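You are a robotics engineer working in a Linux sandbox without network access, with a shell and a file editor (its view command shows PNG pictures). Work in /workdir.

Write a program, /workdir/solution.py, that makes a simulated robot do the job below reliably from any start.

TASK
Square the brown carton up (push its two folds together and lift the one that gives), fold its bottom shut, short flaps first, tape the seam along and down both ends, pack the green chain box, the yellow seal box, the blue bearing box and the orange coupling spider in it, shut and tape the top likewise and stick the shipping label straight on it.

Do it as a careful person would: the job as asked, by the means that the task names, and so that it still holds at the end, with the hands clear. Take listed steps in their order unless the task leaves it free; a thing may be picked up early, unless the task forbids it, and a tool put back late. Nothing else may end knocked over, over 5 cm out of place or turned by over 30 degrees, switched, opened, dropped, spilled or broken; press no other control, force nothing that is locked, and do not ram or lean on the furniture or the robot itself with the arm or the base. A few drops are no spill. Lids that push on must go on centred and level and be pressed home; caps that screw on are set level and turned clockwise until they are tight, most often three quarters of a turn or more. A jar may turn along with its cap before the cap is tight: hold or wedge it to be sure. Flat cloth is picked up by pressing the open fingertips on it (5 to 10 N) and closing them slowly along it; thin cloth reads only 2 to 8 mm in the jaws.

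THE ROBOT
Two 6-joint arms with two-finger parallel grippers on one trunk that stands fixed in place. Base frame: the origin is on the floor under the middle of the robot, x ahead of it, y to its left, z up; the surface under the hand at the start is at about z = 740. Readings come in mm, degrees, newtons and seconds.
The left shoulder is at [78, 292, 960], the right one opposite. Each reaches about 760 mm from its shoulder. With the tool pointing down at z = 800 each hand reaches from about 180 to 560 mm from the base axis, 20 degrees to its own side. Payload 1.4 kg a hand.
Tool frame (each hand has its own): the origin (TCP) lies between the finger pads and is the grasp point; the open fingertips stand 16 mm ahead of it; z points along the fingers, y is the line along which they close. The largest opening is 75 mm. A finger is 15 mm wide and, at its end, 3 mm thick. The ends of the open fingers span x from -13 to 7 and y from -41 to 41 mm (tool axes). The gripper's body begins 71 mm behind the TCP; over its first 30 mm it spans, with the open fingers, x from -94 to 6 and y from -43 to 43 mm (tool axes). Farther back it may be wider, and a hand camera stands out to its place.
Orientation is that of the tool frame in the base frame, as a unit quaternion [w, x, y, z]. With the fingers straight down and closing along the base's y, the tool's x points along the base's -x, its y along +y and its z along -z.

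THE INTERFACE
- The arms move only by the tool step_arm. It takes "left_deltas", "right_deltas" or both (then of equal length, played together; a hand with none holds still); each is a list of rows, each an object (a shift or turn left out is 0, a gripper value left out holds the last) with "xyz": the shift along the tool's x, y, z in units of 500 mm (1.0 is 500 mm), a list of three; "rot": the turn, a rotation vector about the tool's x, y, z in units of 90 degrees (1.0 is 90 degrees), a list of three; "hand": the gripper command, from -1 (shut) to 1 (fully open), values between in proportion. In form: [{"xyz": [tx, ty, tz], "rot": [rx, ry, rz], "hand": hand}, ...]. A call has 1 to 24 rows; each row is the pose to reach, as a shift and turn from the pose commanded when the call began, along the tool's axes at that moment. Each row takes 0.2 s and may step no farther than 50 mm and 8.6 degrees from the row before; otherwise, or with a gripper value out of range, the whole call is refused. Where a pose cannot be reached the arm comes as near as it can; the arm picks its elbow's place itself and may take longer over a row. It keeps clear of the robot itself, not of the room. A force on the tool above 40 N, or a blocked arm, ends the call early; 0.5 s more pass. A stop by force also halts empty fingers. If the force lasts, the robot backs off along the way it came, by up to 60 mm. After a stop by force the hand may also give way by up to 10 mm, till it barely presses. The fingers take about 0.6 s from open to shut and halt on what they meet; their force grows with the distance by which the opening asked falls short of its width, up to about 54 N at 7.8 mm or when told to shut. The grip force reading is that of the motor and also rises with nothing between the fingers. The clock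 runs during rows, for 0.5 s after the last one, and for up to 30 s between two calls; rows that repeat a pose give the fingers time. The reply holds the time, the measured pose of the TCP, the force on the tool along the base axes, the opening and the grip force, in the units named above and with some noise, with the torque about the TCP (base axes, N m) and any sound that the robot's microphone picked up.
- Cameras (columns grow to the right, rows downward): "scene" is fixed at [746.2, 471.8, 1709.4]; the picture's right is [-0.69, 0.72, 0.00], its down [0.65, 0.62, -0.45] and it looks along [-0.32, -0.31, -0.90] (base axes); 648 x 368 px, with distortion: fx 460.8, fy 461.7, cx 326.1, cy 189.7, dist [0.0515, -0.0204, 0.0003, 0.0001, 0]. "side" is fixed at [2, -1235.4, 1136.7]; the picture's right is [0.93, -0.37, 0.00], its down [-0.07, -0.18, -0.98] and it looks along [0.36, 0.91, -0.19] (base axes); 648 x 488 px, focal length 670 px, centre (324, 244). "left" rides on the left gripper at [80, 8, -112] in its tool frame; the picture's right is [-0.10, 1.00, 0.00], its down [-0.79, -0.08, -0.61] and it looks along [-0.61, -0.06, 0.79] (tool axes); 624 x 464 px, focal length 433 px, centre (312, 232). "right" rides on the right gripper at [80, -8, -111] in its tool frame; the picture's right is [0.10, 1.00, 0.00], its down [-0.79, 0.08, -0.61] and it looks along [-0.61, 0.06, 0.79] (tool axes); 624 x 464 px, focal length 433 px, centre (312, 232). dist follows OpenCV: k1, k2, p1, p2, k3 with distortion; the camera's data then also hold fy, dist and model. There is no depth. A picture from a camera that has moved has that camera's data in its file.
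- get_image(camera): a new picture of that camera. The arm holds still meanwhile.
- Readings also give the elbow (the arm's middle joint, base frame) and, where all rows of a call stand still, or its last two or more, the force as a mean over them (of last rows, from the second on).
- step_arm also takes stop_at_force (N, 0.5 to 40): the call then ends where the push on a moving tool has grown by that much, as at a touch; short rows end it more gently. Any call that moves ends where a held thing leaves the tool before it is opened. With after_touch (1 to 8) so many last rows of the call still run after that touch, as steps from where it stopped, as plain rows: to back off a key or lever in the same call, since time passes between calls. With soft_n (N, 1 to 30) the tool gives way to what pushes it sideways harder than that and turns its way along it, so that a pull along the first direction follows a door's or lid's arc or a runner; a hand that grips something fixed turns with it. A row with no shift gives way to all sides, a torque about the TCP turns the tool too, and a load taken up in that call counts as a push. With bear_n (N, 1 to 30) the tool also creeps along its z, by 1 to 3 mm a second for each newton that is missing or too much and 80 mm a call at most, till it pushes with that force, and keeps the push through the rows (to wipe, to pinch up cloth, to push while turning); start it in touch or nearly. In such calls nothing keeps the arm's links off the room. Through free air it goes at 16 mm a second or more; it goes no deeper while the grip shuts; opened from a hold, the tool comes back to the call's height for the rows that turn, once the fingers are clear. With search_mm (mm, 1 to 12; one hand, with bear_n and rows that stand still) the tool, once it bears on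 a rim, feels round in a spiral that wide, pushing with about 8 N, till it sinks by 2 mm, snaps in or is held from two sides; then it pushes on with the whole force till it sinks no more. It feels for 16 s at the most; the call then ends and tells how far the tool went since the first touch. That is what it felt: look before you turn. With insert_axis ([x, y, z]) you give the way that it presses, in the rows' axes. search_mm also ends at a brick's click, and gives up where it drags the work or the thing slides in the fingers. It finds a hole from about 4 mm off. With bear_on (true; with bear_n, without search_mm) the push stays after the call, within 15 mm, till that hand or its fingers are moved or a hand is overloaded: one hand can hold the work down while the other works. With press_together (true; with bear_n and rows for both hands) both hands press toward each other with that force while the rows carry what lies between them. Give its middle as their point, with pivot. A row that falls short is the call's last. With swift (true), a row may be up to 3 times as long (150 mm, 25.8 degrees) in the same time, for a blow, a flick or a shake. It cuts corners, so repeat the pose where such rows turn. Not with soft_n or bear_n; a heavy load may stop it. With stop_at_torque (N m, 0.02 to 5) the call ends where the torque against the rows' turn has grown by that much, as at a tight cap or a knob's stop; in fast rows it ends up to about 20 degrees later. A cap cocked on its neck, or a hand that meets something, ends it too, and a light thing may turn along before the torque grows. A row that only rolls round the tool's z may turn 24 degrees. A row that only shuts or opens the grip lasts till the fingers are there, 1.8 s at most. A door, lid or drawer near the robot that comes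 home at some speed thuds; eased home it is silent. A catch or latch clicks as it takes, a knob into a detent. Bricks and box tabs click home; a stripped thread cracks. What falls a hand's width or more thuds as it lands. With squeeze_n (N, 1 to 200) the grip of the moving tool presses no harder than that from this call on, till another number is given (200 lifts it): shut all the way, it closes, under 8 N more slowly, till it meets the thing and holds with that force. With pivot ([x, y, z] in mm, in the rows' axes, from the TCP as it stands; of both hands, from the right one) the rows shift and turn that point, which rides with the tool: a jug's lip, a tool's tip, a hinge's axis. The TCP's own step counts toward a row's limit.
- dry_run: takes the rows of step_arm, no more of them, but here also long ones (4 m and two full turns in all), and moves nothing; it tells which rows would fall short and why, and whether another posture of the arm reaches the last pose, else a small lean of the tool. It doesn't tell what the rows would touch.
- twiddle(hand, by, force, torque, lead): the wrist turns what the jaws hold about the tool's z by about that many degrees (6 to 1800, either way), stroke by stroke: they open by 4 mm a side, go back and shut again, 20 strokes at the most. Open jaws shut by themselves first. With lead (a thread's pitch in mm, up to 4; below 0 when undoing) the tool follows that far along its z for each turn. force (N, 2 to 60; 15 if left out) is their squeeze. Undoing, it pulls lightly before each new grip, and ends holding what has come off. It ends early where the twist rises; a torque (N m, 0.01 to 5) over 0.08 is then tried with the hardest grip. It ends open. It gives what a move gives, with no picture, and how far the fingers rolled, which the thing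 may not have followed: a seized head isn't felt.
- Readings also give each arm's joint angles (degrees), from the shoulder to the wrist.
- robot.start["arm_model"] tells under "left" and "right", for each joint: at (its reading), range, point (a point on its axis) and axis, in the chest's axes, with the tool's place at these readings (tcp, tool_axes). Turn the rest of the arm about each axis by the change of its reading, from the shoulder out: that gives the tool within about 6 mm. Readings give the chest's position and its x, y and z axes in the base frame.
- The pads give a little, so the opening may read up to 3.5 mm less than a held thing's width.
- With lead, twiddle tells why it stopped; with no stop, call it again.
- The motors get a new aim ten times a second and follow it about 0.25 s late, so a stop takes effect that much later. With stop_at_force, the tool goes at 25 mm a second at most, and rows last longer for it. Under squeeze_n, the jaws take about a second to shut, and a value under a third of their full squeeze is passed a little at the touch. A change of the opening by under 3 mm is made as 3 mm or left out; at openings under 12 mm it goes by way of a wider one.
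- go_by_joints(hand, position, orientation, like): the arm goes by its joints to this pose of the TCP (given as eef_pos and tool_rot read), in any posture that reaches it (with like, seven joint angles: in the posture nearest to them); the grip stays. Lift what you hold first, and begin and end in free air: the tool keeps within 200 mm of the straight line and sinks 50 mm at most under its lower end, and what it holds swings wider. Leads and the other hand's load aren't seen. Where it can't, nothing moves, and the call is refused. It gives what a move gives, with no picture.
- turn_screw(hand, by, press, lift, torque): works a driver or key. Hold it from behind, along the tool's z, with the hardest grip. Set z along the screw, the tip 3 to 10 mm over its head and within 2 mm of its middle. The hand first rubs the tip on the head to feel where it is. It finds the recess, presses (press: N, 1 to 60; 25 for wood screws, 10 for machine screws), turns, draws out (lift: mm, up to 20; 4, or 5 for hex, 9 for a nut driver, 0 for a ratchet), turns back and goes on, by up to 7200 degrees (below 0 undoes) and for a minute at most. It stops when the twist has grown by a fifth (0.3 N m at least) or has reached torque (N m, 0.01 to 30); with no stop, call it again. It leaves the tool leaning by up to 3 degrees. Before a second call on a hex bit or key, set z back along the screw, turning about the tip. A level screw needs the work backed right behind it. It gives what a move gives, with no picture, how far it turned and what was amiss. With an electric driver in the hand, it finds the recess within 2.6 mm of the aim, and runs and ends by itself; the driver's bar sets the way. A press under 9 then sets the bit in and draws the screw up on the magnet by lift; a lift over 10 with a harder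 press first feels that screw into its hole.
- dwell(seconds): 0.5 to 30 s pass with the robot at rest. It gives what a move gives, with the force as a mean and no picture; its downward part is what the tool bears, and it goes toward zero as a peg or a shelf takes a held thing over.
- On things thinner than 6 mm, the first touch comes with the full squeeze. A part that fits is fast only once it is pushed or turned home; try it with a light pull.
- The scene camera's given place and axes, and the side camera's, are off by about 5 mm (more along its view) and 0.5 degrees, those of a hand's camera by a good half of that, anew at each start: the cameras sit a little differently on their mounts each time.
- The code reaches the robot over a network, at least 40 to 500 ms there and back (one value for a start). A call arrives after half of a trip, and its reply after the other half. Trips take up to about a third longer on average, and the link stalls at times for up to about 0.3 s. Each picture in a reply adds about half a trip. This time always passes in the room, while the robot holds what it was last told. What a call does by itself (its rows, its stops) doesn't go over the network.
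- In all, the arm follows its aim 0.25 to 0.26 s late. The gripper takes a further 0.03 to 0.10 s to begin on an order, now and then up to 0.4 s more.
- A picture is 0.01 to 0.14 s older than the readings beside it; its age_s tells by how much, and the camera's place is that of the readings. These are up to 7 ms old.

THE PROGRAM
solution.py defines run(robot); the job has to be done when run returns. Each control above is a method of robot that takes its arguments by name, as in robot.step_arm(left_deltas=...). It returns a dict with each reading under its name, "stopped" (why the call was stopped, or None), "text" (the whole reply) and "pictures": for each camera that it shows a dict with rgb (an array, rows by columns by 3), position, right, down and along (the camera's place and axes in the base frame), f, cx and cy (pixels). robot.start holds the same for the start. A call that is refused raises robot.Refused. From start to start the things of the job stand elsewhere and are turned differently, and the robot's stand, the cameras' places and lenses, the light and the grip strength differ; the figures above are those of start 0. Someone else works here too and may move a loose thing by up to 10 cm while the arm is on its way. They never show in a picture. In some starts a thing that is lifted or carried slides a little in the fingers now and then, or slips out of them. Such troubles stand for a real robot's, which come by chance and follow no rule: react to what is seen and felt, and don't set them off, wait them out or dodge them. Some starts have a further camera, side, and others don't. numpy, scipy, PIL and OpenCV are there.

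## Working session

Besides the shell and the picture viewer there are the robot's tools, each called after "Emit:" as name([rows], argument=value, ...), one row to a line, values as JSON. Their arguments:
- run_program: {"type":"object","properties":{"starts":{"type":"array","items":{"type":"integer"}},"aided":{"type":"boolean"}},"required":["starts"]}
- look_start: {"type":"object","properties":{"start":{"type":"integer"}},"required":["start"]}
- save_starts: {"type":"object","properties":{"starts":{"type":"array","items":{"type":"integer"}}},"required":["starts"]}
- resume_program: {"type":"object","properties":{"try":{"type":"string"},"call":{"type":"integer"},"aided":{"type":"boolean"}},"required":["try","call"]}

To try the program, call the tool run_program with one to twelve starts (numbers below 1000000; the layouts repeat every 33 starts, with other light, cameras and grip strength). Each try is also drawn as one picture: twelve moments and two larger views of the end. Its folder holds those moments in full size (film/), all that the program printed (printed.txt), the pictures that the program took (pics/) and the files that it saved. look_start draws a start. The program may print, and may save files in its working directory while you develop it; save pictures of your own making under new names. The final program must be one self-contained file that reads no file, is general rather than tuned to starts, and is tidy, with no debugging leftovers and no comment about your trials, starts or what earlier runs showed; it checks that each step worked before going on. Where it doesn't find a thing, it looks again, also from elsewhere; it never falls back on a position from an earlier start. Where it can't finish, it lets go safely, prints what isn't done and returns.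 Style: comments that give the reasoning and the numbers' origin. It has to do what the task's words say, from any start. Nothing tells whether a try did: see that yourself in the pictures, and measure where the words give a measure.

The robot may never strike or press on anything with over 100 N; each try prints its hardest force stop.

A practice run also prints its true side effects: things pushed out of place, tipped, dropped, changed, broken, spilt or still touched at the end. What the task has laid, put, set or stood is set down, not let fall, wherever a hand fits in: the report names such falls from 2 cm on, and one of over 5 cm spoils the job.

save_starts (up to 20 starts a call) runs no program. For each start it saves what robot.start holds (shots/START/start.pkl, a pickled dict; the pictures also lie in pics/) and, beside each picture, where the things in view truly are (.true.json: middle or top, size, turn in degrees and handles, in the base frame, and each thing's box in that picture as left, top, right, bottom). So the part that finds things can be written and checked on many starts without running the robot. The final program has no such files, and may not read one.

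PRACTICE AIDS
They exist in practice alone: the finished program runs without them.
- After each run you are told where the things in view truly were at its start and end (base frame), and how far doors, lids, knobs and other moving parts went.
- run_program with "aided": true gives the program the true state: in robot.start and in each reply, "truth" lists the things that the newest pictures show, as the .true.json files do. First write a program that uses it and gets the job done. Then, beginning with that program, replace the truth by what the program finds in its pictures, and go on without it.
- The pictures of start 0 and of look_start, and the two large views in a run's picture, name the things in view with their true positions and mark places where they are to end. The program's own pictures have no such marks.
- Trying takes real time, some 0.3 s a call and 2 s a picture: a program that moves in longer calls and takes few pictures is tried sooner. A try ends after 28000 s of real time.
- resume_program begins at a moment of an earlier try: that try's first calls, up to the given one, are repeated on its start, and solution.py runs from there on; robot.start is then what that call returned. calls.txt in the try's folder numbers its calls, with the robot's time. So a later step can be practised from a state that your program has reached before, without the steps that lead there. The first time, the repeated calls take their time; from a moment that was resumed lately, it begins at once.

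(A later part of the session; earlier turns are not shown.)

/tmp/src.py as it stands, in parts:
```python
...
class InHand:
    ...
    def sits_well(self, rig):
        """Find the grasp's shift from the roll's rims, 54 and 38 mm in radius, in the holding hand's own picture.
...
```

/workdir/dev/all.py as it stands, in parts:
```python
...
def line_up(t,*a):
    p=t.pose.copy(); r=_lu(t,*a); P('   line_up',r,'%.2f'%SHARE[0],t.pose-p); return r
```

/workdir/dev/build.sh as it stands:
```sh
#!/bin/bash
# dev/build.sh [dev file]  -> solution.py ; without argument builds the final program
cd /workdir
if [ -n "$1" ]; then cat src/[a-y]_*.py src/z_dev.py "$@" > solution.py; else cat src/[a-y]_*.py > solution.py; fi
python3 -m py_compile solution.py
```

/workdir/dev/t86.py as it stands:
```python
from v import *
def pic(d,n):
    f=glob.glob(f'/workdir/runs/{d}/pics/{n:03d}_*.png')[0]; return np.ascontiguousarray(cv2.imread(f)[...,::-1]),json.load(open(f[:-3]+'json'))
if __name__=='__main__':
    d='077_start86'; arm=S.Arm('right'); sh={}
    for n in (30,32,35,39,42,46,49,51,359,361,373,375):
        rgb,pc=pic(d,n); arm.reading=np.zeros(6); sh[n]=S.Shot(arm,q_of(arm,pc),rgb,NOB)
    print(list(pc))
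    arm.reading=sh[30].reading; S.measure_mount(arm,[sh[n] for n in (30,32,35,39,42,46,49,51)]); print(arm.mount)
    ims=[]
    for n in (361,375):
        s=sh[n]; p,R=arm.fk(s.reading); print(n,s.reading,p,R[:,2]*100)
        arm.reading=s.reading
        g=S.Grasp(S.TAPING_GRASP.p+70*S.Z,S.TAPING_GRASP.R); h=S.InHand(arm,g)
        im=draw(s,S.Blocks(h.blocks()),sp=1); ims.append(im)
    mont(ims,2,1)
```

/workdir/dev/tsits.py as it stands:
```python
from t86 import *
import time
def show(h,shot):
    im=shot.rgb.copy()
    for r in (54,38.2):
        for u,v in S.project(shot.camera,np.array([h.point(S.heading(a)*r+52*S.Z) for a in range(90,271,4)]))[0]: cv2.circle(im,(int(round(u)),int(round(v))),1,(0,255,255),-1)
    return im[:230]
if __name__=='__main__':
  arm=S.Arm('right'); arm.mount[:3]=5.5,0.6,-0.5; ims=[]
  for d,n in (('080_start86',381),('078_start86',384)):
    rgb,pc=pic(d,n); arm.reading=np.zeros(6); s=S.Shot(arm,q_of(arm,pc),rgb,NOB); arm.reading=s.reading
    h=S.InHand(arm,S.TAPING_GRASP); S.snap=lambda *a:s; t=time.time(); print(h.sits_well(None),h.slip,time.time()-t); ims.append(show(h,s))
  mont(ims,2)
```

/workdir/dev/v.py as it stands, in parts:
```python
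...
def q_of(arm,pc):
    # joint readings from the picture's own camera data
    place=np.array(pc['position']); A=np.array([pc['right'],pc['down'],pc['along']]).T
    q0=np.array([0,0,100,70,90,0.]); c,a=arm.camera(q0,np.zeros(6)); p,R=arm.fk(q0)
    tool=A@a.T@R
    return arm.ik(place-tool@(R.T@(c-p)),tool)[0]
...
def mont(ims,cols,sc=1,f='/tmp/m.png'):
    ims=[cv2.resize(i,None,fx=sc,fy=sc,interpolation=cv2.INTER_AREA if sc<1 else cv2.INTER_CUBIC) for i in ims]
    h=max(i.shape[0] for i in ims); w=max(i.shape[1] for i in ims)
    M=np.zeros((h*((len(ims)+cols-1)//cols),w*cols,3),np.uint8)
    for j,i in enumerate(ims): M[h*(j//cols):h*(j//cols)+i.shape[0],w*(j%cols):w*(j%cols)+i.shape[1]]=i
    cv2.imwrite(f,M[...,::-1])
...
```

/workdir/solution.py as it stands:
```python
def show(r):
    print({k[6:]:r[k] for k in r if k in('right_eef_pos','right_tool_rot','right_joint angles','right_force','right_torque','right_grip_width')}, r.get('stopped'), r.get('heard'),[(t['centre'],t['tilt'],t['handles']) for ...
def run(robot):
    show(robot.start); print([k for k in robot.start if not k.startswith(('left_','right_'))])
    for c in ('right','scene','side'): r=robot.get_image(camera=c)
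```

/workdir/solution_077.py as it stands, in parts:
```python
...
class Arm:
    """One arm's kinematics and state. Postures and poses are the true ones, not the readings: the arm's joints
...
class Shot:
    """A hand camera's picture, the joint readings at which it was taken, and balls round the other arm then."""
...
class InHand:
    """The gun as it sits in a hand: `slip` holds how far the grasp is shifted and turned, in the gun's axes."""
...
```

Emit:
resume_program(try="077_start86", call=337, aided=true)

```text
start 86: the program ran to its end; ended at 702 s after 3 calls; force stops 0; side effects: sp gun is still touched; picture: runs/082_start86/film.png
truly, at the start (base frame, mm): brown carton middle [402.0, 56.0, 742.0], turned -90.0 degrees; green chain box middle [406.0, 277.0, 752.0], turned 93.0 degrees; brown carton inside top [357.0, 56.0, 818.0], turned -90.0 degrees; yellow seal box middle [306.0, 366.0, 755.0], turned -10.0 degrees; blue bearing box middle [563.0, 230.0, 750.0], turned 64.0 degrees; orange coupling spider middle [249.0, 227.0, 749.0], turned 38.0 degrees; shipping label middle [481.0, -442.0, 815.0], turned -112.0 degrees; brown carton back bottom flap middle [313.0, -94.0, 751.0], turned to 0.0 degrees (shut 90.0, open 0.0); brown carton front bottom flap middle [313.0, 56.0, 742.0], turned to 0.0 degrees (shut 90.0, open 0.0); brown carton right bottom flap middle [317.0, -124.0, 744.0], turned to -0.0 degrees (shut 90.0, open 0.0); brown carton left bottom flap middle [317.0, 86.0, 748.0], turned to 0.0 degrees (shut 90.0, open 0.0); brown carton back wall middle [402.0, -94.0, 751.0], turned to 178.0 degrees (shut 90.0, open 0.0); brown carton left wall middle [402.0, 86.0, 748.0], turned to 2.0 degrees (shut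 90.0, open 0.0); brown carton back top flap middle [490.0, -94.0, 751.0], turned to 0.0 degrees (shut 90.0, open 0.0); brown carton front top flap middle [491.0, 56.0, 742.0], turned to 0.0 degrees (shut 90.0, open 0.0); brown carton left top flap middle [487.0, 86.0, 748.0], turned to 0.0 degrees (shut 90.0, open 0.0)
truly, at the end (base frame, mm): brown carton middle [405.0, -52.0, 866.0], turned -22.0 degrees; green chain box middle [422.0, 402.0, 752.0], turned 165.0 degrees; yellow seal box middle [256.0, 464.0, 755.0], turned 90.0 degrees; blue bearing box middle [597.0, 387.0, 750.0], turned 76.0 degrees; orange coupling spider middle [332.0, 430.0, 749.0], turned -135.0 degrees; shipping label middle [481.0, -442.0, 815.0], turned -112.0 degrees; red tape gun middle [506.0, -414.0, 997.0], turned 127.0 degrees; label feeder middle [505.0, -452.0, 777.0], turned -112.0 degrees; brown carton front bottom flap middle [416.0, -25.0, 941.0], turned to 50.6 degrees (shut 90.0, open 0.0); brown carton right bottom flap middle [498.0, -6.0, 915.0], turned to 87.7 degrees (shut 90.0, open 0.0); brown carton right wall middle [533.0, -21.0, 866.0], turned to 89.0 degrees (shut 90.0, open 0.0)
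truly, parts that move: brown carton back bottom flap turns from 90 (shut) to 0 (open) degrees: 0 at the start, 0 to 0 on the way, 0 at the end; brown carton front bottom flap turns from 90 (shut) to 0 (open) degrees: 0 at the start, 0 to 50.6 on the way, 50.6 at the end; brown carton right bottom flap turns from 90 (shut) to 0 (open) degrees: -0 at the start, -0 to 87.7 on the way, 87.7 at the end; brown carton left bottom flap turns from 90 (shut) to 0 (open) degrees: 0 at the start, 0 to 0 on the way, 0 at the end; brown carton back wall turns from 90 (shut) to 0 (open) degrees: 178 at the start, 178 to 178 on the way, 178 at the end; brown carton left wall turns from 90 (shut) to 0 (open) degrees: 2 at the start, 2 to 2 on the way, 2 at the end; brown carton back top flap turns from 90 (shut) to 0 (open) degrees: 0 at the start, 0 to 0 on the way, 0 at the end; brown carton front top flap turns from 90 (shut) to 0 (open) degrees: 0 at the start, 0 to 1.1 on the way, 1.1 at the end
{'eef_pos': [532.5, -422.5, 1031.1], 'tool_rot': [0.361, 0.191, 0.884, 0.23], 'force': [-0.1, -0.3, -3.3], 'torque': [-0.13, -0.11, -0.06], 'grip_width': 21.8, 'joint angles': [-26.4, 23.8, 0.0, 76.3, 40.0, 55.7, 10.7]} None None [([506.0, -414.0, 997.0], 64, [[550.0, -455.0, 1071.0]])]
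['stopped', 'text', 'time_s', "right joints allow a turn about the tool's z of", 'chest position', 'chest axes', 'truth', 'pictures', 'arm_model']
```

```bash
cd /workdir && cp solution_077.py solution.py; ls runs/082_start86/pics | grep png | tail -3; cd dev; python3 - <<'E'
from tsits import *
arm=S.Arm('right'); arm.mount[:3]=5.5,0.6,-0.5; d='082_start86'
n=int(sorted(glob.glob(f'/workdir/runs/{d}/pics/*_right.png'))[-1].split('/')[-1][:3])
rgb,pc=pic(d,n); arm.reading=np.zeros(6); s=S.Shot(arm,q_of(arm,pc),rgb,NOB); arm.reading=s.reading
h=S.InHand(arm,S.TAPING_GRASP); S.snap=lambda *a:s; print(h.sits_well(None),h.slip)
mont([rgb,pic(d,n+1)[0],pic(d,n+2)[0]],3,0.7)
E
```

```text
384_right.png
385_scene.png
386_side.png
True [ 4.  0. -2.  0.  0.  0.]
```

View /tmp/m.png

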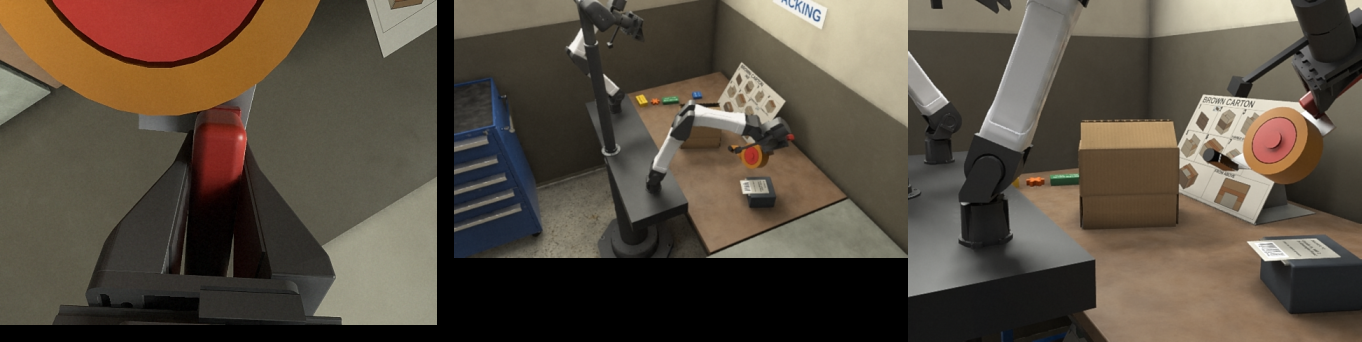

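```bash
cd /workdir
dev/build.sh dev/all.py; awk 'length>120' src/[a-y]_*.py
```

```text
(no output)
```

Emit:
run_program(starts=[86,68,70,73,75,77,79,80,81,82,83,96])

```text
start 86: the program ran to its end; ended at 1868 s after 840 calls; force stops 0; side effects: none; picture: runs/083_start86/film.png
truly, at the start (base frame, mm): brown carton middle [402.0, 56.0, 742.0], turned -90.0 degrees; green chain box middle [406.0, 277.0, 752.0], turned 93.0 degrees; brown carton inside top [357.0, 56.0, 818.0], turned -90.0 degrees; yellow seal box middle [306.0, 366.0, 755.0], turned -10.0 degrees; blue bearing box middle [563.0, 230.0, 750.0], turned 64.0 degrees; orange coupling spider middle [249.0, 227.0, 749.0], turned 38.0 degrees; shipping label middle [481.0, -442.0, 815.0], turned -112.0 degrees; brown carton back bottom flap middle [313.0, -94.0, 751.0], turned to 0.0 degrees (shut 90.0, open 0.0); brown carton front bottom flap middle [313.0, 56.0, 742.0], turned to 0.0 degrees (shut 90.0, open 0.0); brown carton right bottom flap middle [317.0, -124.0, 744.0], turned to -0.0 degrees (shut 90.0, open 0.0); brown carton left bottom flap middle [317.0, 86.0, 748.0], turned to 0.0 degrees (shut 90.0, open 0.0); brown carton back wall middle [402.0, -94.0, 751.0], turned to 178.0 degrees (shut 90.0, open 0.0); brown carton left wall middle [402.0, 86.0, 748.0], turned to 2.0 degrees (shut 90.0, open 0.0); brown carton back top flap middle [490.0, -94.0, 751.0], turned to 0.0 degrees (shut 90.0, open 0.0); brown carton front top flap middle [491.0, 56.0, 742.0], turned to 0.0 degrees (shut 90.0, open 0.0); brown carton left top flap middle [487.0, 86.0, 748.0], turned to 0.0 degrees (shut 90.0, open 0.0)
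truly, at the end (base frame, mm): brown carton middle [376.0, 75.0, 792.0], turned 38.0 degrees; green chain box middle [437.0, -27.0, 759.0], turned 37.0 degrees; brown carton inside top [423.0, 15.0, 748.0], turned 38.0 degrees; yellow seal box middle [408.0, 26.0, 762.0], turned 34.0 degrees; blue bearing box middle [414.0, 32.0, 787.0], turned -144.0 degrees; orange coupling spider middle [413.0, 31.0, 806.0], turned -82.0 degrees; shipping label middle [445.0, -5.0, 845.0], turned -52.0 degrees
truly, parts that move: brown carton back bottom flap turns from 90 (shut) to 0 (open) degrees: 0 at the start, 0 to 90.3 on the way, 90 at the end; brown carton front bottom flap turns from 90 (shut) to 0 (open) degrees: 0 at the start, -0.5 to 90.3 on the way, 90 at the end; brown carton right bottom flap turns from 90 (shut) to 0 (open) degrees: -0 at the start, -0 to 158.3 on the way, 89.7 at the end; brown carton left bottom flap turns from 90 (shut) to 0 (open) degrees: 0 at the start, 0 to 160.9 on the way, 89.7 at the end; brown carton back wall turns from 90 (shut) to 0 (open) degrees: 178 at the start, 45 to 178 on the way, 92.6 at the end; brown carton left wall turns from 90 (shut) to 0 (open) degrees: 2 at the start, 2 to 135 on the way, 87.4 at the end; brown carton back top flap turns from 90 (shut) to 0 (open) degrees: 0 at the start, -1.4 to 90.4 on the way, 90.3 at the end; brown carton front top flap turns from 90 (shut) to 0 (open) degrees: 0 at the start, -0.4 to 90.4 on the way, 90.1 at the end
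Trying again: the yellow seal box slipped out of the fingers.
Trying again: the blue bearing box slipped out of the fingers.

start 68: the program ran to its end; ended at 1684 s after 816 calls; force stops 0; side effects: none; picture: runs/083_start68/film.png
truly, at the start (base frame, mm): brown carton middle [423.0, 76.0, 742.0], turned -88.0 degrees; green chain box middle [562.0, 421.0, 752.0], turned 30.0 degrees; brown carton inside top [379.0, 75.0, 818.0], turned -88.0 degrees; yellow seal box middle [439.0, 475.0, 755.0], turned 116.0 degrees; blue bearing box middle [494.0, 257.0, 750.0], turned -48.0 degrees; orange coupling spider middle [629.0, 299.0, 749.0], turned 4.0 degrees; shipping label middle [681.0, -441.0, 815.0], turned -84.0 degrees; brown carton back bottom flap middle [339.0, -76.0, 751.0], turned to 0.0 degrees (shut 90.0, open 0.0); brown carton right bottom flap middle [344.0, -106.0, 744.0], turned to -0.0 degrees (shut 90.0, open 0.0); brown carton back wall middle [428.0, -73.0, 751.0], turned to 178.0 degrees (shut 90.0, open 0.0); brown carton front bottom flap middle [335.0, 73.0, 742.0], turned to 0.0 degrees (shut 90.0, open 0.0); brown carton right wall middle [429.0, -104.0, 744.0], turned to 2.0 degrees (shut 90.0, open 0.0); brown carton left bottom flap middle [338.0, 104.0, 748.0], turned to 0.0 degrees (shut 90.0, open 0.0); brown carton left wall middle [422.0, 106.0, 748.0], turned to 2.0 degrees (shut 90.0, open 0.0); brown carton back top flap middle [517.0, -71.0, 751.0], turned to 0.0 degrees (shut 90.0, open 0.0); brown carton front top flap middle [512.0, 79.0, 742.0], turned to 0.0 degrees (shut 90.0, open 0.0)
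truly, at the end (base frame, mm): brown carton middle [376.0, 81.0, 792.0], turned 38.0 degrees; green chain box middle [435.0, -18.0, 759.0], turned -141.0 degrees; brown carton inside top [423.0, 21.0, 748.0], turned 38.0 degrees; yellow seal box middle [410.0, 37.0, 762.0], turned 34.0 degrees; blue bearing box middle [416.0, 40.0, 787.0], turned -143.0 degrees; orange coupling spider middle [413.0, 36.0, 806.0], turned -141.0 degrees; shipping label middle [452.0, 0.0, 845.0], turned -52.0 degrees
truly, parts that move: brown carton back bottom flap turns from 90 (shut) to 0 (open) degrees: 0 at the start, 0 to 90.4 on the way, 90 at the end; brown carton right bottom flap turns from 90 (shut) to 0 (open) degrees: -0 at the start, -0 to 164.9 on the way, 89.7 at the end; brown carton back wall turns from 90 (shut) to 0 (open) degrees: 178 at the start, 45 to 178 on the way, 92.5 at the end; brown carton front bottom flap turns from 90 (shut) to 0 (open) degrees: 0 at the start, 0 to 90.4 on the way, 90 at the end; brown carton right wall turns from 90 (shut) to 0 (open) degrees: 2 at the start, 2 to 135 on the way, 87.5 at the end; brown carton left bottom flap turns from 90 (shut) to 0 (open) degrees: 0 at the start, 0 to 163.6 on the way, 89.7 at the end; brown carton left wall turns from 90 (shut) to 0 (open) degrees: 2 at the start, 2 to 135 on the way, 87.5 at the end; brown carton back top flap turns from 90 (shut) to 0 (open) degrees: 0 at the start, -5.7 to 90.3 on the way, 90.3 at the end
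Trying again: the green chain box slipped out of the fingers.
Trying again: the green chain box slipped out of the fingers.
Trying again: the green chain box slipped out of the fingers.

start 70: the program ran to its end; ended at 137 s after 74 calls; force stops 0; side effects: none; picture: runs/083_start70/film.png
truly, at the start (base frame, mm): brown carton middle [515.0, 165.0, 742.0], turned -78.0 degrees; green chain box middle [401.0, 597.0, 752.0], turned 5.0 degrees; brown carton inside top [471.0, 155.0, 819.0], turned -78.0 degrees; yellow seal box middle [431.0, 436.0, 755.0], turned -77.0 degrees; blue bearing box middle [577.0, 428.0, 750.0], turned 53.0 degrees; orange coupling spider middle [348.0, 313.0, 749.0], turned 66.0 degrees; shipping label middle [489.0, -338.0, 815.0], turned -101.0 degrees; brown carton back bottom flap middle [459.0, 0.0, 751.0], turned to 0.0 degrees (shut 90.0, open 0.0); brown carton right bottom flap middle [470.0, -29.0, 744.0], turned to -0.0 degrees (shut 90.0, open 0.0); brown carton front bottom flap middle [428.0, 146.0, 742.0], turned to 0.0 degrees (shut 90.0, open 0.0); brown carton left bottom flap middle [426.0, 176.0, 748.0], turned to 0.0 degrees (shut 90.0, open 0.0); brown carton back wall middle [546.0, 18.0, 751.0], turned to 178.0 degrees (shut 90.0, open 0.0); brown carton right wall middle [553.0, -12.0, 744.0], turned to 2.0 degrees (shut 90.0, open 0.0); brown carton left wall middle [509.0, 194.0, 748.0], turned to 2.0 degrees (shut 90.0, open 0.0); red tape gun middle [548.0, -151.0, 769.0], turned 9.0 degrees; brown carton back top flap middle [633.0, 37.0, 751.0], turned to 0.0 degrees (shut 90.0, open 0.0)
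truly, at the end (base frame, mm): brown carton middle [515.0, 165.0, 742.0], turned -78.0 degrees; green chain box middle [401.0, 597.0, 752.0], turned 5.0 degrees; brown carton inside top [471.0, 155.0, 819.0], turned -78.0 degrees; yellow seal box middle [431.0, 436.0, 755.0], turned -77.0 degrees; blue bearing box middle [577.0, 428.0, 750.0], turned 53.0 degrees; orange coupling spider middle [348.0, 313.0, 749.0], turned 66.0 degrees; shipping label middle [489.0, -338.0, 815.0], turned -101.0 degrees; brown carton right bottom flap middle [470.0, -29.0, 744.0], turned to -0.0 degrees (shut 90.0, open 0.0); brown carton back bottom flap middle [459.0, 0.0, 751.0], turned to 0.0 degrees (shut 90.0, open 0.0); label feeder middle [515.0, -344.0, 777.0], turned -101.0 degrees; red tape gun middle [548.0, -151.0, 769.0], turned 9.0 degrees
truly, parts that move: brown carton back bottom flap turns from 90 (shut) to 0 (open) degrees: 0 at the start, 0 to 0 on the way, 0 at the end; brown carton right bottom flap turns from 90 (shut) to 0 (open) degrees: -0 at the start, -0 to -0 on the way, -0 at the end; brown carton front bottom flap turns from 90 (shut) to 0 (open) degrees: 0 at the start, 0 to 0 on the way, 0 at the end; brown carton left bottom flap turns from 90 (shut) to 0 (open) degrees: 0 at the start, 0 to 0 on the way, 0 at the end; brown carton back wall turns from 90 (shut) to 0 (open) degrees: 178 at the start, 178 to 178 on the way, 178 at the end; brown carton right wall turns from 90 (shut) to 0 (open) degrees: 2 at the start, 2 to 2 on the way, 2 at the end; brown carton left wall turns from 90 (shut) to 0 (open) degrees: 2 at the start, 2 to 2 on the way, 2 at the end; brown carton back top flap turns from 90 (shut) to 0 (open) degrees: 0 at the start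, 0 to 0 on the way, 0 at the end

start 73: the program ran to its end; ended at 1627 s after 793 calls; force stops 0; side effects: none; picture: runs/083_start73/film.png
truly, at the start (base frame, mm): brown carton middle [504.0, 16.0, 742.0], turned -96.0 degrees; green chain box middle [588.0, 213.0, 752.0], turned 15.0 degrees; brown carton inside top [460.0, 21.0, 818.0], turned -96.0 degrees; yellow seal box middle [363.0, 392.0, 755.0], turned -20.0 degrees; blue bearing box middle [327.0, 248.0, 750.0], turned 87.0 degrees; orange coupling spider middle [448.0, 205.0, 749.0], turned 79.0 degrees; shipping label middle [489.0, -503.0, 815.0], turned -66.0 degrees; brown carton back bottom flap middle [399.0, -123.0, 751.0], turned to 0.0 degrees (shut 90.0, open 0.0); brown carton right bottom flap middle [400.0, -154.0, 744.0], turned to -0.0 degrees (shut 90.0, open 0.0); brown carton left bottom flap middle [423.0, 55.0, 748.0], turned to 0.0 degrees (shut 90.0, open 0.0); brown carton front bottom flap middle [416.0, 26.0, 742.0], turned to 0.0 degrees (shut 90.0, open 0.0); brown carton back wall middle [488.0, -133.0, 751.0], turned to 178.0 degrees (shut 90.0, open 0.0); brown carton right wall middle [484.0, -163.0, 744.0], turned to 2.0 degrees (shut 90.0, open 0.0); brown carton left wall middle [508.0, 46.0, 748.0], turned to 2.0 degrees (shut 90.0, open 0.0); red tape gun middle [451.0, -306.0, 769.0], turned -2.0 degrees; brown carton back top flap middle [576.0, -143.0, 751.0], turned to 0.0 degrees (shut 90.0, open 0.0)
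truly, at the end (base frame, mm): brown carton middle [380.0, 74.0, 792.0], turned 35.0 degrees; green chain box middle [436.0, -29.0, 759.0], turned -145.0 degrees; brown carton inside top [424.0, 11.0, 748.0], turned 35.0 degrees; yellow seal box middle [412.0, 26.0, 762.0], turned 31.0 degrees; blue bearing box middle [415.0, 28.0, 787.0], turned -57.0 degrees; orange coupling spider middle [415.0, 25.0, 806.0], turned 156.0 degrees; shipping label middle [451.0, -6.0, 845.0], turned -55.0 degrees
truly, parts that move: brown carton back bottom flap turns from 90 (shut) to 0 (open) degrees: 0 at the start, 0 to 90.4 on the way, 90 at the end; brown carton right bottom flap turns from 90 (shut) to 0 (open) degrees: -0 at the start, -0 to 164.1 on the way, 89.7 at the end; brown carton left bottom flap turns from 90 (shut) to 0 (open) degrees: 0 at the start, 0 to 161.8 on the way, 89.7 at the end; brown carton front bottom flap turns from 90 (shut) to 0 (open) degrees: 0 at the start, -0.5 to 90.4 on the way, 90 at the end; brown carton back wall turns from 90 (shut) to 0 (open) degrees: 178 at the start, 45 to 178 on the way, 92.6 at the end; brown carton right wall turns from 90 (shut) to 0 (open) degrees: 2 at the start, 2 to 135 on the way, 87.4 at the end; brown carton left wall turns from 90 (shut) to 0 (open) degrees: 2 at the start, 2 to 135 on the way, 87.4 at the end; brown carton back top flap turns from 90 (shut) to 0 (open) degrees: 0 at the start, -2.3 to 90.4 on the way, 90.3 at the end

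start 75: the program ran to its end; ended at 1775 s after 760 calls; force stops 0; side effects: none; picture: runs/083_start75/film.png
truly, at the start (base frame, mm): brown carton middle [520.0, 144.0, 742.0], turned -89.0 degrees; green chain box middle [570.0, 413.0, 752.0], turned 125.0 degrees; brown carton inside top [476.0, 144.0, 818.0], turned -89.0 degrees; yellow seal box middle [364.0, 466.0, 755.0], turned 41.0 degrees; blue bearing box middle [452.0, 335.0, 750.0], turned -14.0 degrees; orange coupling spider middle [568.0, 303.0, 749.0], turned -120.0 degrees; shipping label middle [521.0, -403.0, 815.0], turned -128.0 degrees; brown carton left bottom flap middle [435.0, 174.0, 748.0], turned to 0.0 degrees (shut 90.0, open 0.0); brown carton back bottom flap middle [433.0, -6.0, 751.0], turned to 0.0 degrees (shut 90.0, open 0.0); brown carton right bottom flap middle [437.0, -37.0, 744.0], turned to -0.0 degrees (shut 90.0, open 0.0); brown carton front bottom flap middle [432.0, 143.0, 742.0], turned to 0.0 degrees (shut 90.0, open 0.0); brown carton left wall middle [520.0, 174.0, 748.0], turned to 2.0 degrees (shut 90.0, open 0.0); brown carton back wall middle [522.0, -6.0, 751.0], turned to 178.0 degrees (shut 90.0, open 0.0); brown carton right wall middle [522.0, -36.0, 744.0], turned to 2.0 degrees (shut 90.0, open 0.0); brown carton left top flap middle [605.0, 175.0, 748.0], turned to 0.0 degrees (shut 90.0, open 0.0); brown carton front top flap middle [609.0, 145.0, 742.0], turned to 0.0 degrees (shut 90.0, open 0.0)
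truly, at the end (base frame, mm): brown carton middle [388.0, 75.0, 792.0], turned 39.0 degrees; green chain box middle [451.0, -28.0, 759.0], turned 36.0 degrees; brown carton inside top [436.0, 15.0, 748.0], turned 39.0 degrees; yellow seal box middle [425.0, 29.0, 762.0], turned 34.0 degrees; blue bearing box middle [425.0, 31.0, 787.0], turned 128.0 degrees; orange coupling spider middle [427.0, 26.0, 806.0], turned 38.0 degrees; shipping label middle [458.0, -2.0, 845.0], turned -51.0 degrees
truly, parts that move: brown carton left bottom flap turns from 90 (shut) to 0 (open) degrees: 0 at the start, 0 to 162.9 on the way, 89.7 at the end; brown carton back bottom flap turns from 90 (shut) to 0 (open) degrees: 0 at the start, 0 to 90.4 on the way, 90 at the end; brown carton right bottom flap turns from 90 (shut) to 0 (open) degrees: -0 at the start, -0 to 166 on the way, 89.7 at the end; brown carton front bottom flap turns from 90 (shut) to 0 (open) degrees: 0 at the start, -0.5 to 90.4 on the way, 90 at the end; brown carton left wall turns from 90 (shut) to 0 (open) degrees: 2 at the start, 2 to 135 on the way, 87.5 at the end; brown carton back wall turns from 90 (shut) to 0 (open) degrees: 178 at the start, 45 to 178 on the way, 92.5 at the end; brown carton right wall turns from 90 (shut) to 0 (open) degrees: 2 at the start, 2 to 135 on the way, 87.5 at the end; brown carton left top flap turns from 90 (shut) to 0 (open) degrees: 0 at the start, 0 to 157 on the way, 90 at the end

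start 77: the program ran to its end; ended at 1738 s after 788 calls; force stops 0; side effects: none; picture: runs/083_start77/film.png
truly, at the start (base frame, mm): brown carton middle [515.0, 70.0, 742.0], turned -90.0 degrees; green chain box middle [595.0, 366.0, 752.0], turned 170.0 degrees; brown carton inside top [470.0, 70.0, 818.0], turned -90.0 degrees; yellow seal box middle [476.0, 414.0, 755.0], turned 142.0 degrees; blue bearing box middle [394.0, 282.0, 750.0], turned -149.0 degrees; orange coupling spider middle [506.0, 245.0, 749.0], turned -13.0 degrees; shipping label middle [595.0, -420.0, 815.0], turned -90.0 degrees; brown carton left bottom flap middle [430.0, 100.0, 748.0], turned to 0.0 degrees (shut 90.0, open 0.0); brown carton back bottom flap middle [426.0, -80.0, 751.0], turned to 0.0 degrees (shut 90.0, open 0.0); brown carton front bottom flap middle [426.0, 70.0, 742.0], turned to 0.0 degrees (shut 90.0, open 0.0); brown carton right bottom flap middle [430.0, -110.0, 744.0], turned to -0.0 degrees (shut 90.0, open 0.0); brown carton left wall middle [515.0, 100.0, 748.0], turned to 2.0 degrees (shut 90.0, open 0.0); brown carton back wall middle [515.0, -80.0, 751.0], turned to 178.0 degrees (shut 90.0, open 0.0); brown carton right wall middle [515.0, -110.0, 744.0], turned to 2.0 degrees (shut 90.0, open 0.0); brown carton left top flap middle [600.0, 100.0, 748.0], turned to 0.0 degrees (shut 90.0, open 0.0); brown carton front top flap middle [604.0, 70.0, 742.0], turned to 0.0 degrees (shut 90.0, open 0.0)
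truly, at the end (base frame, mm): brown carton middle [404.0, 73.0, 792.0], turned 37.0 degrees; green chain box middle [461.0, -28.0, 759.0], turned 35.0 degrees; brown carton inside top [451.0, 12.0, 748.0], turned 37.0 degrees; yellow seal box middle [437.0, 25.0, 762.0], turned -148.0 degrees; blue bearing box middle [442.0, 29.0, 787.0], turned 35.0 degrees; orange coupling spider middle [442.0, 28.0, 806.0], turned 95.0 degrees; shipping label middle [475.0, -3.0, 845.0], turned -53.0 degrees
truly, parts that move: brown carton left bottom flap turns from 90 (shut) to 0 (open) degrees: 0 at the start, 0 to 166.6 on the way, 89.7 at the end; brown carton back bottom flap turns from 90 (shut) to 0 (open) degrees: 0 at the start, 0 to 90.4 on the way, 90 at the end; brown carton front bottom flap turns from 90 (shut) to 0 (open) degrees: 0 at the start, -0.4 to 90.4 on the way, 90 at the end; brown carton right bottom flap turns from 90 (shut) to 0 (open) degrees: -0 at the start, -0 to 162.1 on the way, 89.7 at the end; brown carton left wall turns from 90 (shut) to 0 (open) degrees: 2 at the start, 2 to 135 on the way, 87.4 at the end; brown carton back wall turns from 90 (shut) to 0 (open) degrees: 178 at the start, 45 to 178 on the way, 92.6 at the end; brown carton right wall turns from 90 (shut) to 0 (open) degrees: 2 at the start, 2 to 135 on the way, 87.4 at the end; brown carton left top flap turns from 90 (shut) to 0 (open) degrees: 0 at the start, 0 to 161.5 on the way, 91.1 at the end
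Trying again: the blue bearing box slipped out of the fingers.

start 79: the program ran to its end; ended at 1711 s after 809 calls; force stops 0; side effects: none; picture: runs/083_start79/film.png
truly, at the start (base frame, mm): green chain box middle [592.0, 328.0, 752.0], turned -128.0 degrees; brown carton inside top [371.0, 71.0, 818.0], turned -92.0 degrees; yellow seal box middle [401.0, 318.0, 755.0], turned 1.0 degrees; blue bearing box middle [615.0, 222.0, 750.0], turned -111.0 degrees; orange coupling spider middle [576.0, -34.0, 749.0], turned 118.0 degrees; shipping label middle [432.0, -443.0, 815.0], turned -122.0 degrees; brown carton back bottom flap middle [322.0, -77.0, 751.0], turned to 0.0 degrees (shut 90.0, open 0.0); brown carton right bottom flap middle [325.0, -107.0, 744.0], turned to -0.0 degrees (shut 90.0, open 0.0); brown carton back wall middle [411.0, -80.0, 751.0], turned to 178.0 degrees (shut 90.0, open 0.0); brown carton right wall middle [410.0, -111.0, 744.0], turned to 2.0 degrees (shut 90.0, open 0.0); brown carton back top flap middle [499.0, -83.0, 751.0], turned to 0.0 degrees (shut 90.0, open 0.0); brown carton front bottom flap middle [327.0, 73.0, 742.0], turned to 0.0 degrees (shut 90.0, open 0.0); brown carton left bottom flap middle [332.0, 103.0, 748.0], turned to 0.0 degrees (shut 90.0, open 0.0); red tape gun middle [454.0, -265.0, 769.0], turned 9.0 degrees; brown carton left wall middle [417.0, 100.0, 748.0], turned to 2.0 degrees (shut 90.0, open 0.0); brown carton front top flap middle [505.0, 66.0, 742.0], turned to 0.0 degrees (shut 90.0, open 0.0)
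truly, at the end (base frame, mm): brown carton middle [382.0, 77.0, 792.0], turned 35.0 degrees; green chain box middle [437.0, -24.0, 759.0], turned 32.0 degrees; brown carton inside top [427.0, 15.0, 748.0], turned 35.0 degrees; yellow seal box middle [411.0, 31.0, 762.0], turned 31.0 degrees; blue bearing box middle [416.0, 32.0, 787.0], turned 34.0 degrees; orange coupling spider middle [417.0, 32.0, 806.0], turned -86.0 degrees; shipping label middle [450.0, -3.0, 845.0], turned -55.0 degrees
truly, parts that move: brown carton back bottom flap turns from 90 (shut) to 0 (open) degrees: 0 at the start, 0 to 90.3 on the way, 90 at the end; brown carton right bottom flap turns from 90 (shut) to 0 (open) degrees: -0 at the start, -0 to 158.5 on the way, 89.7 at the end; brown carton back wall turns from 90 (shut) to 0 (open) degrees: 178 at the start, 45 to 178 on the way, 92.6 at the end; brown carton right wall turns from 90 (shut) to 0 (open) degrees: 2 at the start, 2 to 135 on the way, 87.4 at the end; brown carton back top flap turns from 90 (shut) to 0 (open) degrees: 0 at the start, -3 to 90.3 on the way, 90.3 at the end; brown carton front bottom flap turns from 90 (shut) to 0 (open) degrees: 0 at the start, -0.2 to 90.3 on the way, 90 at the end; brown carton left bottom flap turns from 90 (shut) to 0 (open) degrees: 0 at the start, 0 to 157.4 on the way, 89.7 at the end; brown carton left wall turns from 90 (shut) to 0 (open) degrees: 2 at the start, 2 to 135 on the way, 87.4 at the end

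start 80: the program ran to its end; ended at 1759 s after 815 calls; force stops 0; side effects: none; picture: runs/083_start80/film.png
truly, at the start (base frame, mm): brown carton middle [383.0, 74.0, 742.0], turned -96.0 degrees; green chain box middle [461.0, 294.0, 752.0], turned 130.0 degrees; brown carton inside top [339.0, 79.0, 818.0], turned -96.0 degrees; yellow seal box middle [359.0, 343.0, 755.0], turned 77.0 degrees; blue bearing box middle [296.0, 240.0, 750.0], turned -126.0 degrees; orange coupling spider middle [626.0, 272.0, 749.0], turned 144.0 degrees; shipping label middle [546.0, -427.0, 815.0], turned -88.0 degrees; brown carton back bottom flap middle [278.0, -65.0, 751.0], turned to 0.0 degrees (shut 90.0, open 0.0); brown carton right bottom flap middle [278.0, -95.0, 744.0], turned to -0.0 degrees (shut 90.0, open 0.0); brown carton back wall middle [366.0, -75.0, 751.0], turned to 178.0 degrees (shut 90.0, open 0.0); brown carton right wall middle [363.0, -105.0, 744.0], turned to 2.0 degrees (shut 90.0, open 0.0); brown carton front bottom flap middle [295.0, 84.0, 742.0], turned to 0.0 degrees (shut 90.0, open 0.0); brown carton left bottom flap middle [302.0, 114.0, 748.0], turned to 0.0 degrees (shut 90.0, open 0.0); brown carton back top flap middle [454.0, -85.0, 751.0], turned to 0.0 degrees (shut 90.0, open 0.0); brown carton right top flap middle [447.0, -114.0, 744.0], turned to -0.0 degrees (shut 90.0, open 0.0); brown carton left wall middle [386.0, 104.0, 748.0], turned to 2.0 degrees (shut 90.0, open 0.0)
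truly, at the end (base frame, mm): brown carton middle [380.0, 80.0, 792.0], turned 38.0 degrees; green chain box middle [437.0, -22.0, 759.0], turned 35.0 degrees; brown carton inside top [427.0, 20.0, 748.0], turned 38.0 degrees; yellow seal box middle [414.0, 35.0, 762.0], turned 34.0 degrees; blue bearing box middle [416.0, 36.0, 787.0], turned 127.0 degrees; orange coupling spider middle [418.0, 37.0, 806.0], turned -23.0 degrees; shipping label middle [453.0, 3.0, 845.0], turned -52.0 degrees
truly, parts that move: brown carton back bottom flap turns from 90 (shut) to 0 (open) degrees: 0 at the start, 0 to 90.3 on the way, 90 at the end; brown carton right bottom flap turns from 90 (shut) to 0 (open) degrees: -0 at the start, -0 to 164.3 on the way, 89.7 at the end; brown carton back wall turns from 90 (shut) to 0 (open) degrees: 178 at the start, 45 to 178 on the way, 92.6 at the end; brown carton right wall turns from 90 (shut) to 0 (open) degrees: 2 at the start, 2 to 135 on the way, 87.4 at the end; brown carton front bottom flap turns from 90 (shut) to 0 (open) degrees: 0 at the start, -0.1 to 90.4 on the way, 90 at the end; brown carton left bottom flap turns from 90 (shut) to 0 (open) degrees: 0 at the start, 0 to 164.6 on the way, 89.7 at the end; brown carton back top flap turns from 90 (shut) to 0 (open) degrees: 0 at the start, -0.8 to 90.5 on the way, 90.4 at the end; brown carton right top flap turns from 90 (shut) to 0 (open) degrees: -0 at the start, -0.4 to 167.1 on the way, 94.9 at the end

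start 81: the program ran to its end; ended at 1797 s after 768 calls; force stops 0; side effects: none; picture: runs/083_start81/film.png
truly, at the start (base frame, mm): brown carton middle [465.0, 120.0, 742.0], turned -90.0 degrees; green chain box middle [552.0, 482.0, 752.0], turned -63.0 degrees; brown carton inside top [420.0, 120.0, 818.0], turned -90.0 degrees; yellow seal box middle [413.0, 514.0, 755.0], turned 1.0 degrees; blue bearing box middle [391.0, 333.0, 750.0], turned -109.0 degrees; orange coupling spider middle [615.0, 246.0, 749.0], turned 126.0 degrees; shipping label middle [545.0, -370.0, 815.0], turned -90.0 degrees; brown carton back bottom flap middle [376.0, -30.0, 751.0], turned to 0.0 degrees (shut 90.0, open 0.0); brown carton right bottom flap middle [380.0, -60.0, 744.0], turned to -0.0 degrees (shut 90.0, open 0.0); brown carton front bottom flap middle [376.0, 120.0, 742.0], turned to 0.0 degrees (shut 90.0, open 0.0); brown carton back wall middle [465.0, -30.0, 751.0], turned to 178.0 degrees (shut 90.0, open 0.0); brown carton right wall middle [465.0, -60.0, 744.0], turned to 2.0 degrees (shut 90.0, open 0.0); brown carton left bottom flap middle [380.0, 150.0, 748.0], turned to 0.0 degrees (shut 90.0, open 0.0); brown carton left wall middle [465.0, 150.0, 748.0], turned to 2.0 degrees (shut 90.0, open 0.0); brown carton back top flap middle [554.0, -30.0, 751.0], turned to 0.0 degrees (shut 90.0, open 0.0); red tape gun middle [483.0, -221.0, 769.0], turned 2.0 degrees
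truly, at the end (base frame, mm): brown carton middle [383.0, 76.0, 792.0], turned 38.0 degrees; green chain box middle [447.0, -26.0, 759.0], turned -146.0 degrees; brown carton inside top [430.0, 15.0, 748.0], turned 38.0 degrees; yellow seal box middle [417.0, 27.0, 762.0], turned 35.0 degrees; blue bearing box middle [421.0, 29.0, 787.0], turned 36.0 degrees; orange coupling spider middle [422.0, 31.0, 806.0], turned 38.0 degrees; shipping label middle [442.0, -8.0, 845.0], turned -52.0 degrees
truly, parts that move: brown carton back bottom flap turns from 90 (shut) to 0 (open) degrees: 0 at the start, 0 to 90.3 on the way, 90 at the end; brown carton right bottom flap turns from 90 (shut) to 0 (open) degrees: -0 at the start, -0 to 160.7 on the way, 89.7 at the end; brown carton front bottom flap turns from 90 (shut) to 0 (open) degrees: 0 at the start, -0.2 to 90.3 on the way, 90 at the end; brown carton back wall turns from 90 (shut) to 0 (open) degrees: 178 at the start, 45 to 178 on the way, 92.1 at the end; brown carton right wall turns from 90 (shut) to 0 (open) degrees: 2 at the start, 2 to 135 on the way, 87.9 at the end; brown carton left bottom flap turns from 90 (shut) to 0 (open) degrees: 0 at the start, 0 to 157.7 on the way, 89.7 at the end; brown carton left wall turns from 90 (shut) to 0 (open) degrees: 2 at the start, 2 to 135 on the way, 87.9 at the end; brown carton back top flap turns from 90 (shut) to 0 (open) degrees: 0 at the start, -2.3 to 90.5 on the way, 90.4 at the end

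start 82: the program ran to its end; ended at 1643 s after 782 calls; force stops 0; side effects: none; picture: runs/083_start82/film.png
truly, at the start (base frame, mm): brown carton middle [491.0, 78.0, 742.0], turned -90.0 degrees; green chain box middle [561.0, 374.0, 752.0], turned -67.0 degrees; brown carton inside top [446.0, 78.0, 818.0], turned -90.0 degrees; yellow seal box middle [404.0, 454.0, 755.0], turned -96.0 degrees; blue bearing box middle [417.0, 240.0, 750.0], turned 106.0 degrees; orange coupling spider middle [520.0, 256.0, 749.0], turned 25.0 degrees; shipping label middle [434.0, -434.0, 815.0], turned -90.0 degrees; brown carton back bottom flap middle [403.0, -72.0, 751.0], turned to 0.0 degrees (shut 90.0, open 0.0); brown carton right bottom flap middle [407.0, -102.0, 744.0], turned to -0.0 degrees (shut 90.0, open 0.0); brown carton left bottom flap middle [406.0, 108.0, 748.0], turned to 0.0 degrees (shut 90.0, open 0.0); brown carton front bottom flap middle [402.0, 78.0, 742.0], turned to 0.0 degrees (shut 90.0, open 0.0); brown carton back wall middle [492.0, -72.0, 751.0], turned to 178.0 degrees (shut 90.0, open 0.0); brown carton left wall middle [491.0, 108.0, 748.0], turned to 2.0 degrees (shut 90.0, open 0.0); red tape gun middle [462.0, -245.0, 769.0], turned -4.0 degrees; brown carton left top flap middle [576.0, 109.0, 748.0], turned to 0.0 degrees (shut 90.0, open 0.0); brown carton back top flap middle [581.0, -71.0, 751.0], turned to 0.0 degrees (shut 90.0, open 0.0)
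truly, at the end (base frame, mm): brown carton middle [381.0, 78.0, 792.0], turned 36.0 degrees; green chain box middle [441.0, -26.0, 759.0], turned -148.0 degrees; brown carton inside top [426.0, 16.0, 748.0], turned 36.0 degrees; yellow seal box middle [412.0, 30.0, 762.0], turned 32.0 degrees; blue bearing box middle [416.0, 31.0, 787.0], turned -56.0 degrees; orange coupling spider middle [418.0, 29.0, 806.0], turned -84.0 degrees; shipping label middle [448.0, -4.0, 845.0], turned -54.0 degrees
truly, parts that move: brown carton back bottom flap turns from 90 (shut) to 0 (open) degrees: 0 at the start, 0 to 90.4 on the way, 90 at the end; brown carton right bottom flap turns from 90 (shut) to 0 (open) degrees: -0 at the start, -0 to 164.7 on the way, 89.7 at the end; brown carton left bottom flap turns from 90 (shut) to 0 (open) degrees: 0 at the start, 0 to 166.4 on the way, 89.7 at the end; brown carton front bottom flap turns from 90 (shut) to 0 (open) degrees: 0 at the start, -0.1 to 90.4 on the way, 90 at the end; brown carton back wall turns from 90 (shut) to 0 (open) degrees: 178 at the start, 45 to 178 on the way, 92.4 at the end; brown carton left wall turns from 90 (shut) to 0 (open) degrees: 2 at the start, 2 to 135 on the way, 87.6 at the end; brown carton left top flap turns from 90 (shut) to 0 (open) degrees: 0 at the start, 0 to 154.5 on the way, 90 at the end; brown carton back top flap turns from 90 (shut) to 0 (open) degrees: 0 at the start, -0.9 to 90.3 on the way, 90.3 at the end
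Trying again: the tape gun slipped out of the fingers.

start 83: the program ran to its end; ended at 1665 s after 802 calls; force stops 0; side effects: none; picture: runs/083_start83/film.png
truly, at the start (base frame, mm): brown carton middle [461.0, 97.0, 742.0], turned -66.0 degrees; green chain box middle [470.0, 394.0, 752.0], turned 174.0 degrees; brown carton inside top [421.0, 79.0, 818.0], turned -66.0 degrees; yellow seal box middle [598.0, 308.0, 755.0], turned -13.0 degrees; blue bearing box middle [627.0, 459.0, 750.0], turned -10.0 degrees; orange coupling spider middle [653.0, 94.0, 749.0], turned -169.0 degrees; shipping label middle [478.0, -413.0, 815.0], turned -58.0 degrees; brown carton back bottom flap middle [442.0, -76.0, 751.0], turned to 0.0 degrees (shut 90.0, open 0.0); brown carton front bottom flap middle [380.0, 61.0, 742.0], turned to 0.0 degrees (shut 90.0, open 0.0); brown carton left bottom flap middle [371.0, 90.0, 748.0], turned to 0.0 degrees (shut 90.0, open 0.0); brown carton right bottom flap middle [458.0, -102.0, 744.0], turned to -0.0 degrees (shut 90.0, open 0.0); brown carton back wall middle [523.0, -39.0, 751.0], turned to 178.0 degrees (shut 90.0, open 0.0); brown carton left wall middle [449.0, 125.0, 748.0], turned to 2.0 degrees (shut 90.0, open 0.0); red tape gun middle [506.0, -234.0, 769.0], turned -2.0 degrees; brown carton back top flap middle [604.0, -2.0, 751.0], turned to 0.0 degrees (shut 90.0, open 0.0); brown carton front top flap middle [542.0, 134.0, 742.0], turned to 0.0 degrees (shut 90.0, open 0.0)
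truly, at the end (base frame, mm): brown carton middle [398.0, 84.0, 792.0], turned 35.0 degrees; green chain box middle [454.0, -23.0, 759.0], turned 33.0 degrees; brown carton inside top [442.0, 21.0, 748.0], turned 35.0 degrees; yellow seal box middle [434.0, 34.0, 762.0], turned -149.0 degrees; blue bearing box middle [435.0, 33.0, 787.0], turned -56.0 degrees; orange coupling spider middle [435.0, 36.0, 806.0], turned 95.0 degrees; shipping label middle [469.0, 0.0, 845.0], turned -56.0 degrees
truly, parts that move: brown carton back bottom flap turns from 90 (shut) to 0 (open) degrees: 0 at the start, 0 to 90.3 on the way, 90 at the end; brown carton front bottom flap turns from 90 (shut) to 0 (open) degrees: 0 at the start, -0.2 to 90.3 on the way, 90 at the end; brown carton left bottom flap turns from 90 (shut) to 0 (open) degrees: 0 at the start, 0 to 157 on the way, 89.7 at the end; brown carton right bottom flap turns from 90 (shut) to 0 (open) degrees: -0 at the start, -0 to 157.7 on the way, 89.7 at the end; brown carton back wall turns from 90 (shut) to 0 (open) degrees: 178 at the start, 45 to 178 on the way, 92.5 at the end; brown carton left wall turns from 90 (shut) to 0 (open) degrees: 2 at the start, 2 to 135 on the way, 87.5 at the end; brown carton back top flap turns from 90 (shut) to 0 (open) degrees: 0 at the start, -2 to 90.3 on the way, 90.3 at the end; brown carton front top flap turns from 90 (shut) to 0 (open) degrees: 0 at the start, -0.4 to 90.3 on the way, 90.1 at the end

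start 96: the program ran to its end; ended at 1692 s after 757 calls; force stops 0; side effects: none; picture: runs/083_start96/film.png
truly, at the start (base frame, mm): brown carton middle [465.0, 20.0, 742.0], turned -90.0 degrees; green chain box middle [513.0, 227.0, 752.0], turned -104.0 degrees; brown carton inside top [420.0, 20.0, 818.0], turned -90.0 degrees; yellow seal box middle [628.0, 191.0, 755.0], turned 156.0 degrees; blue bearing box middle [444.0, 428.0, 750.0], turned -65.0 degrees; orange coupling spider middle [335.0, 396.0, 749.0], turned 5.0 degrees; shipping label middle [545.0, -470.0, 815.0], turned -90.0 degrees; brown carton front bottom flap middle [376.0, 20.0, 742.0], turned to 0.0 degrees (shut 90.0, open 0.0); brown carton back bottom flap middle [376.0, -130.0, 751.0], turned to 0.0 degrees (shut 90.0, open 0.0); brown carton left bottom flap middle [380.0, 50.0, 748.0], turned to 0.0 degrees (shut 90.0, open 0.0); brown carton right bottom flap middle [380.0, -160.0, 744.0], turned to -0.0 degrees (shut 90.0, open 0.0); brown carton back wall middle [465.0, -130.0, 751.0], turned to 178.0 degrees (shut 90.0, open 0.0); brown carton left wall middle [465.0, 50.0, 748.0], turned to 2.0 degrees (shut 90.0, open 0.0); brown carton right wall middle [465.0, -160.0, 744.0], turned to 2.0 degrees (shut 90.0, open 0.0); brown carton left top flap middle [550.0, 50.0, 748.0], turned to 0.0 degrees (shut 90.0, open 0.0); brown carton front top flap middle [554.0, 20.0, 742.0], turned to 0.0 degrees (shut 90.0, open 0.0)
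truly, at the end (base frame, mm): brown carton middle [375.0, 73.0, 792.0], turned 37.0 degrees; green chain box middle [433.0, -33.0, 758.0], turned 34.0 degrees; brown carton inside top [421.0, 11.0, 748.0], turned 37.0 degrees; yellow seal box middle [405.0, 22.0, 762.0], turned 34.0 degrees; blue bearing box middle [409.0, 24.0, 787.0], turned 36.0 degrees; orange coupling spider middle [412.0, 25.0, 806.0], turned -81.0 degrees; shipping label middle [443.0, -6.0, 845.0], turned -53.0 degrees
truly, parts that move: brown carton front bottom flap turns from 90 (shut) to 0 (open) degrees: 0 at the start, -0.1 to 90.4 on the way, 90 at the end; brown carton back bottom flap turns from 90 (shut) to 0 (open) degrees: 0 at the start, 0 to 90.3 on the way, 90 at the end; brown carton left bottom flap turns from 90 (shut) to 0 (open) degrees: 0 at the start, 0 to 166.9 on the way, 89.7 at the end; brown carton right bottom flap turns from 90 (shut) to 0 (open) degrees: -0 at the start, -0 to 162.3 on the way, 89.7 at the end; brown carton back wall turns from 90 (shut) to 0 (open) degrees: 178 at the start, 45 to 178 on the way, 92.1 at the end; brown carton left wall turns from 90 (shut) to 0 (open) degrees: 2 at the start, 2 to 135 on the way, 87.9 at the end; brown carton right wall turns from 90 (shut) to 0 (open) degrees: 2 at the start, 2 to 135 on the way, 87.9 at the end; brown carton left top flap turns from 90 (shut) to 0 (open) degrees: 0 at the start, 0 to 152.2 on the way, 90 at the end
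```

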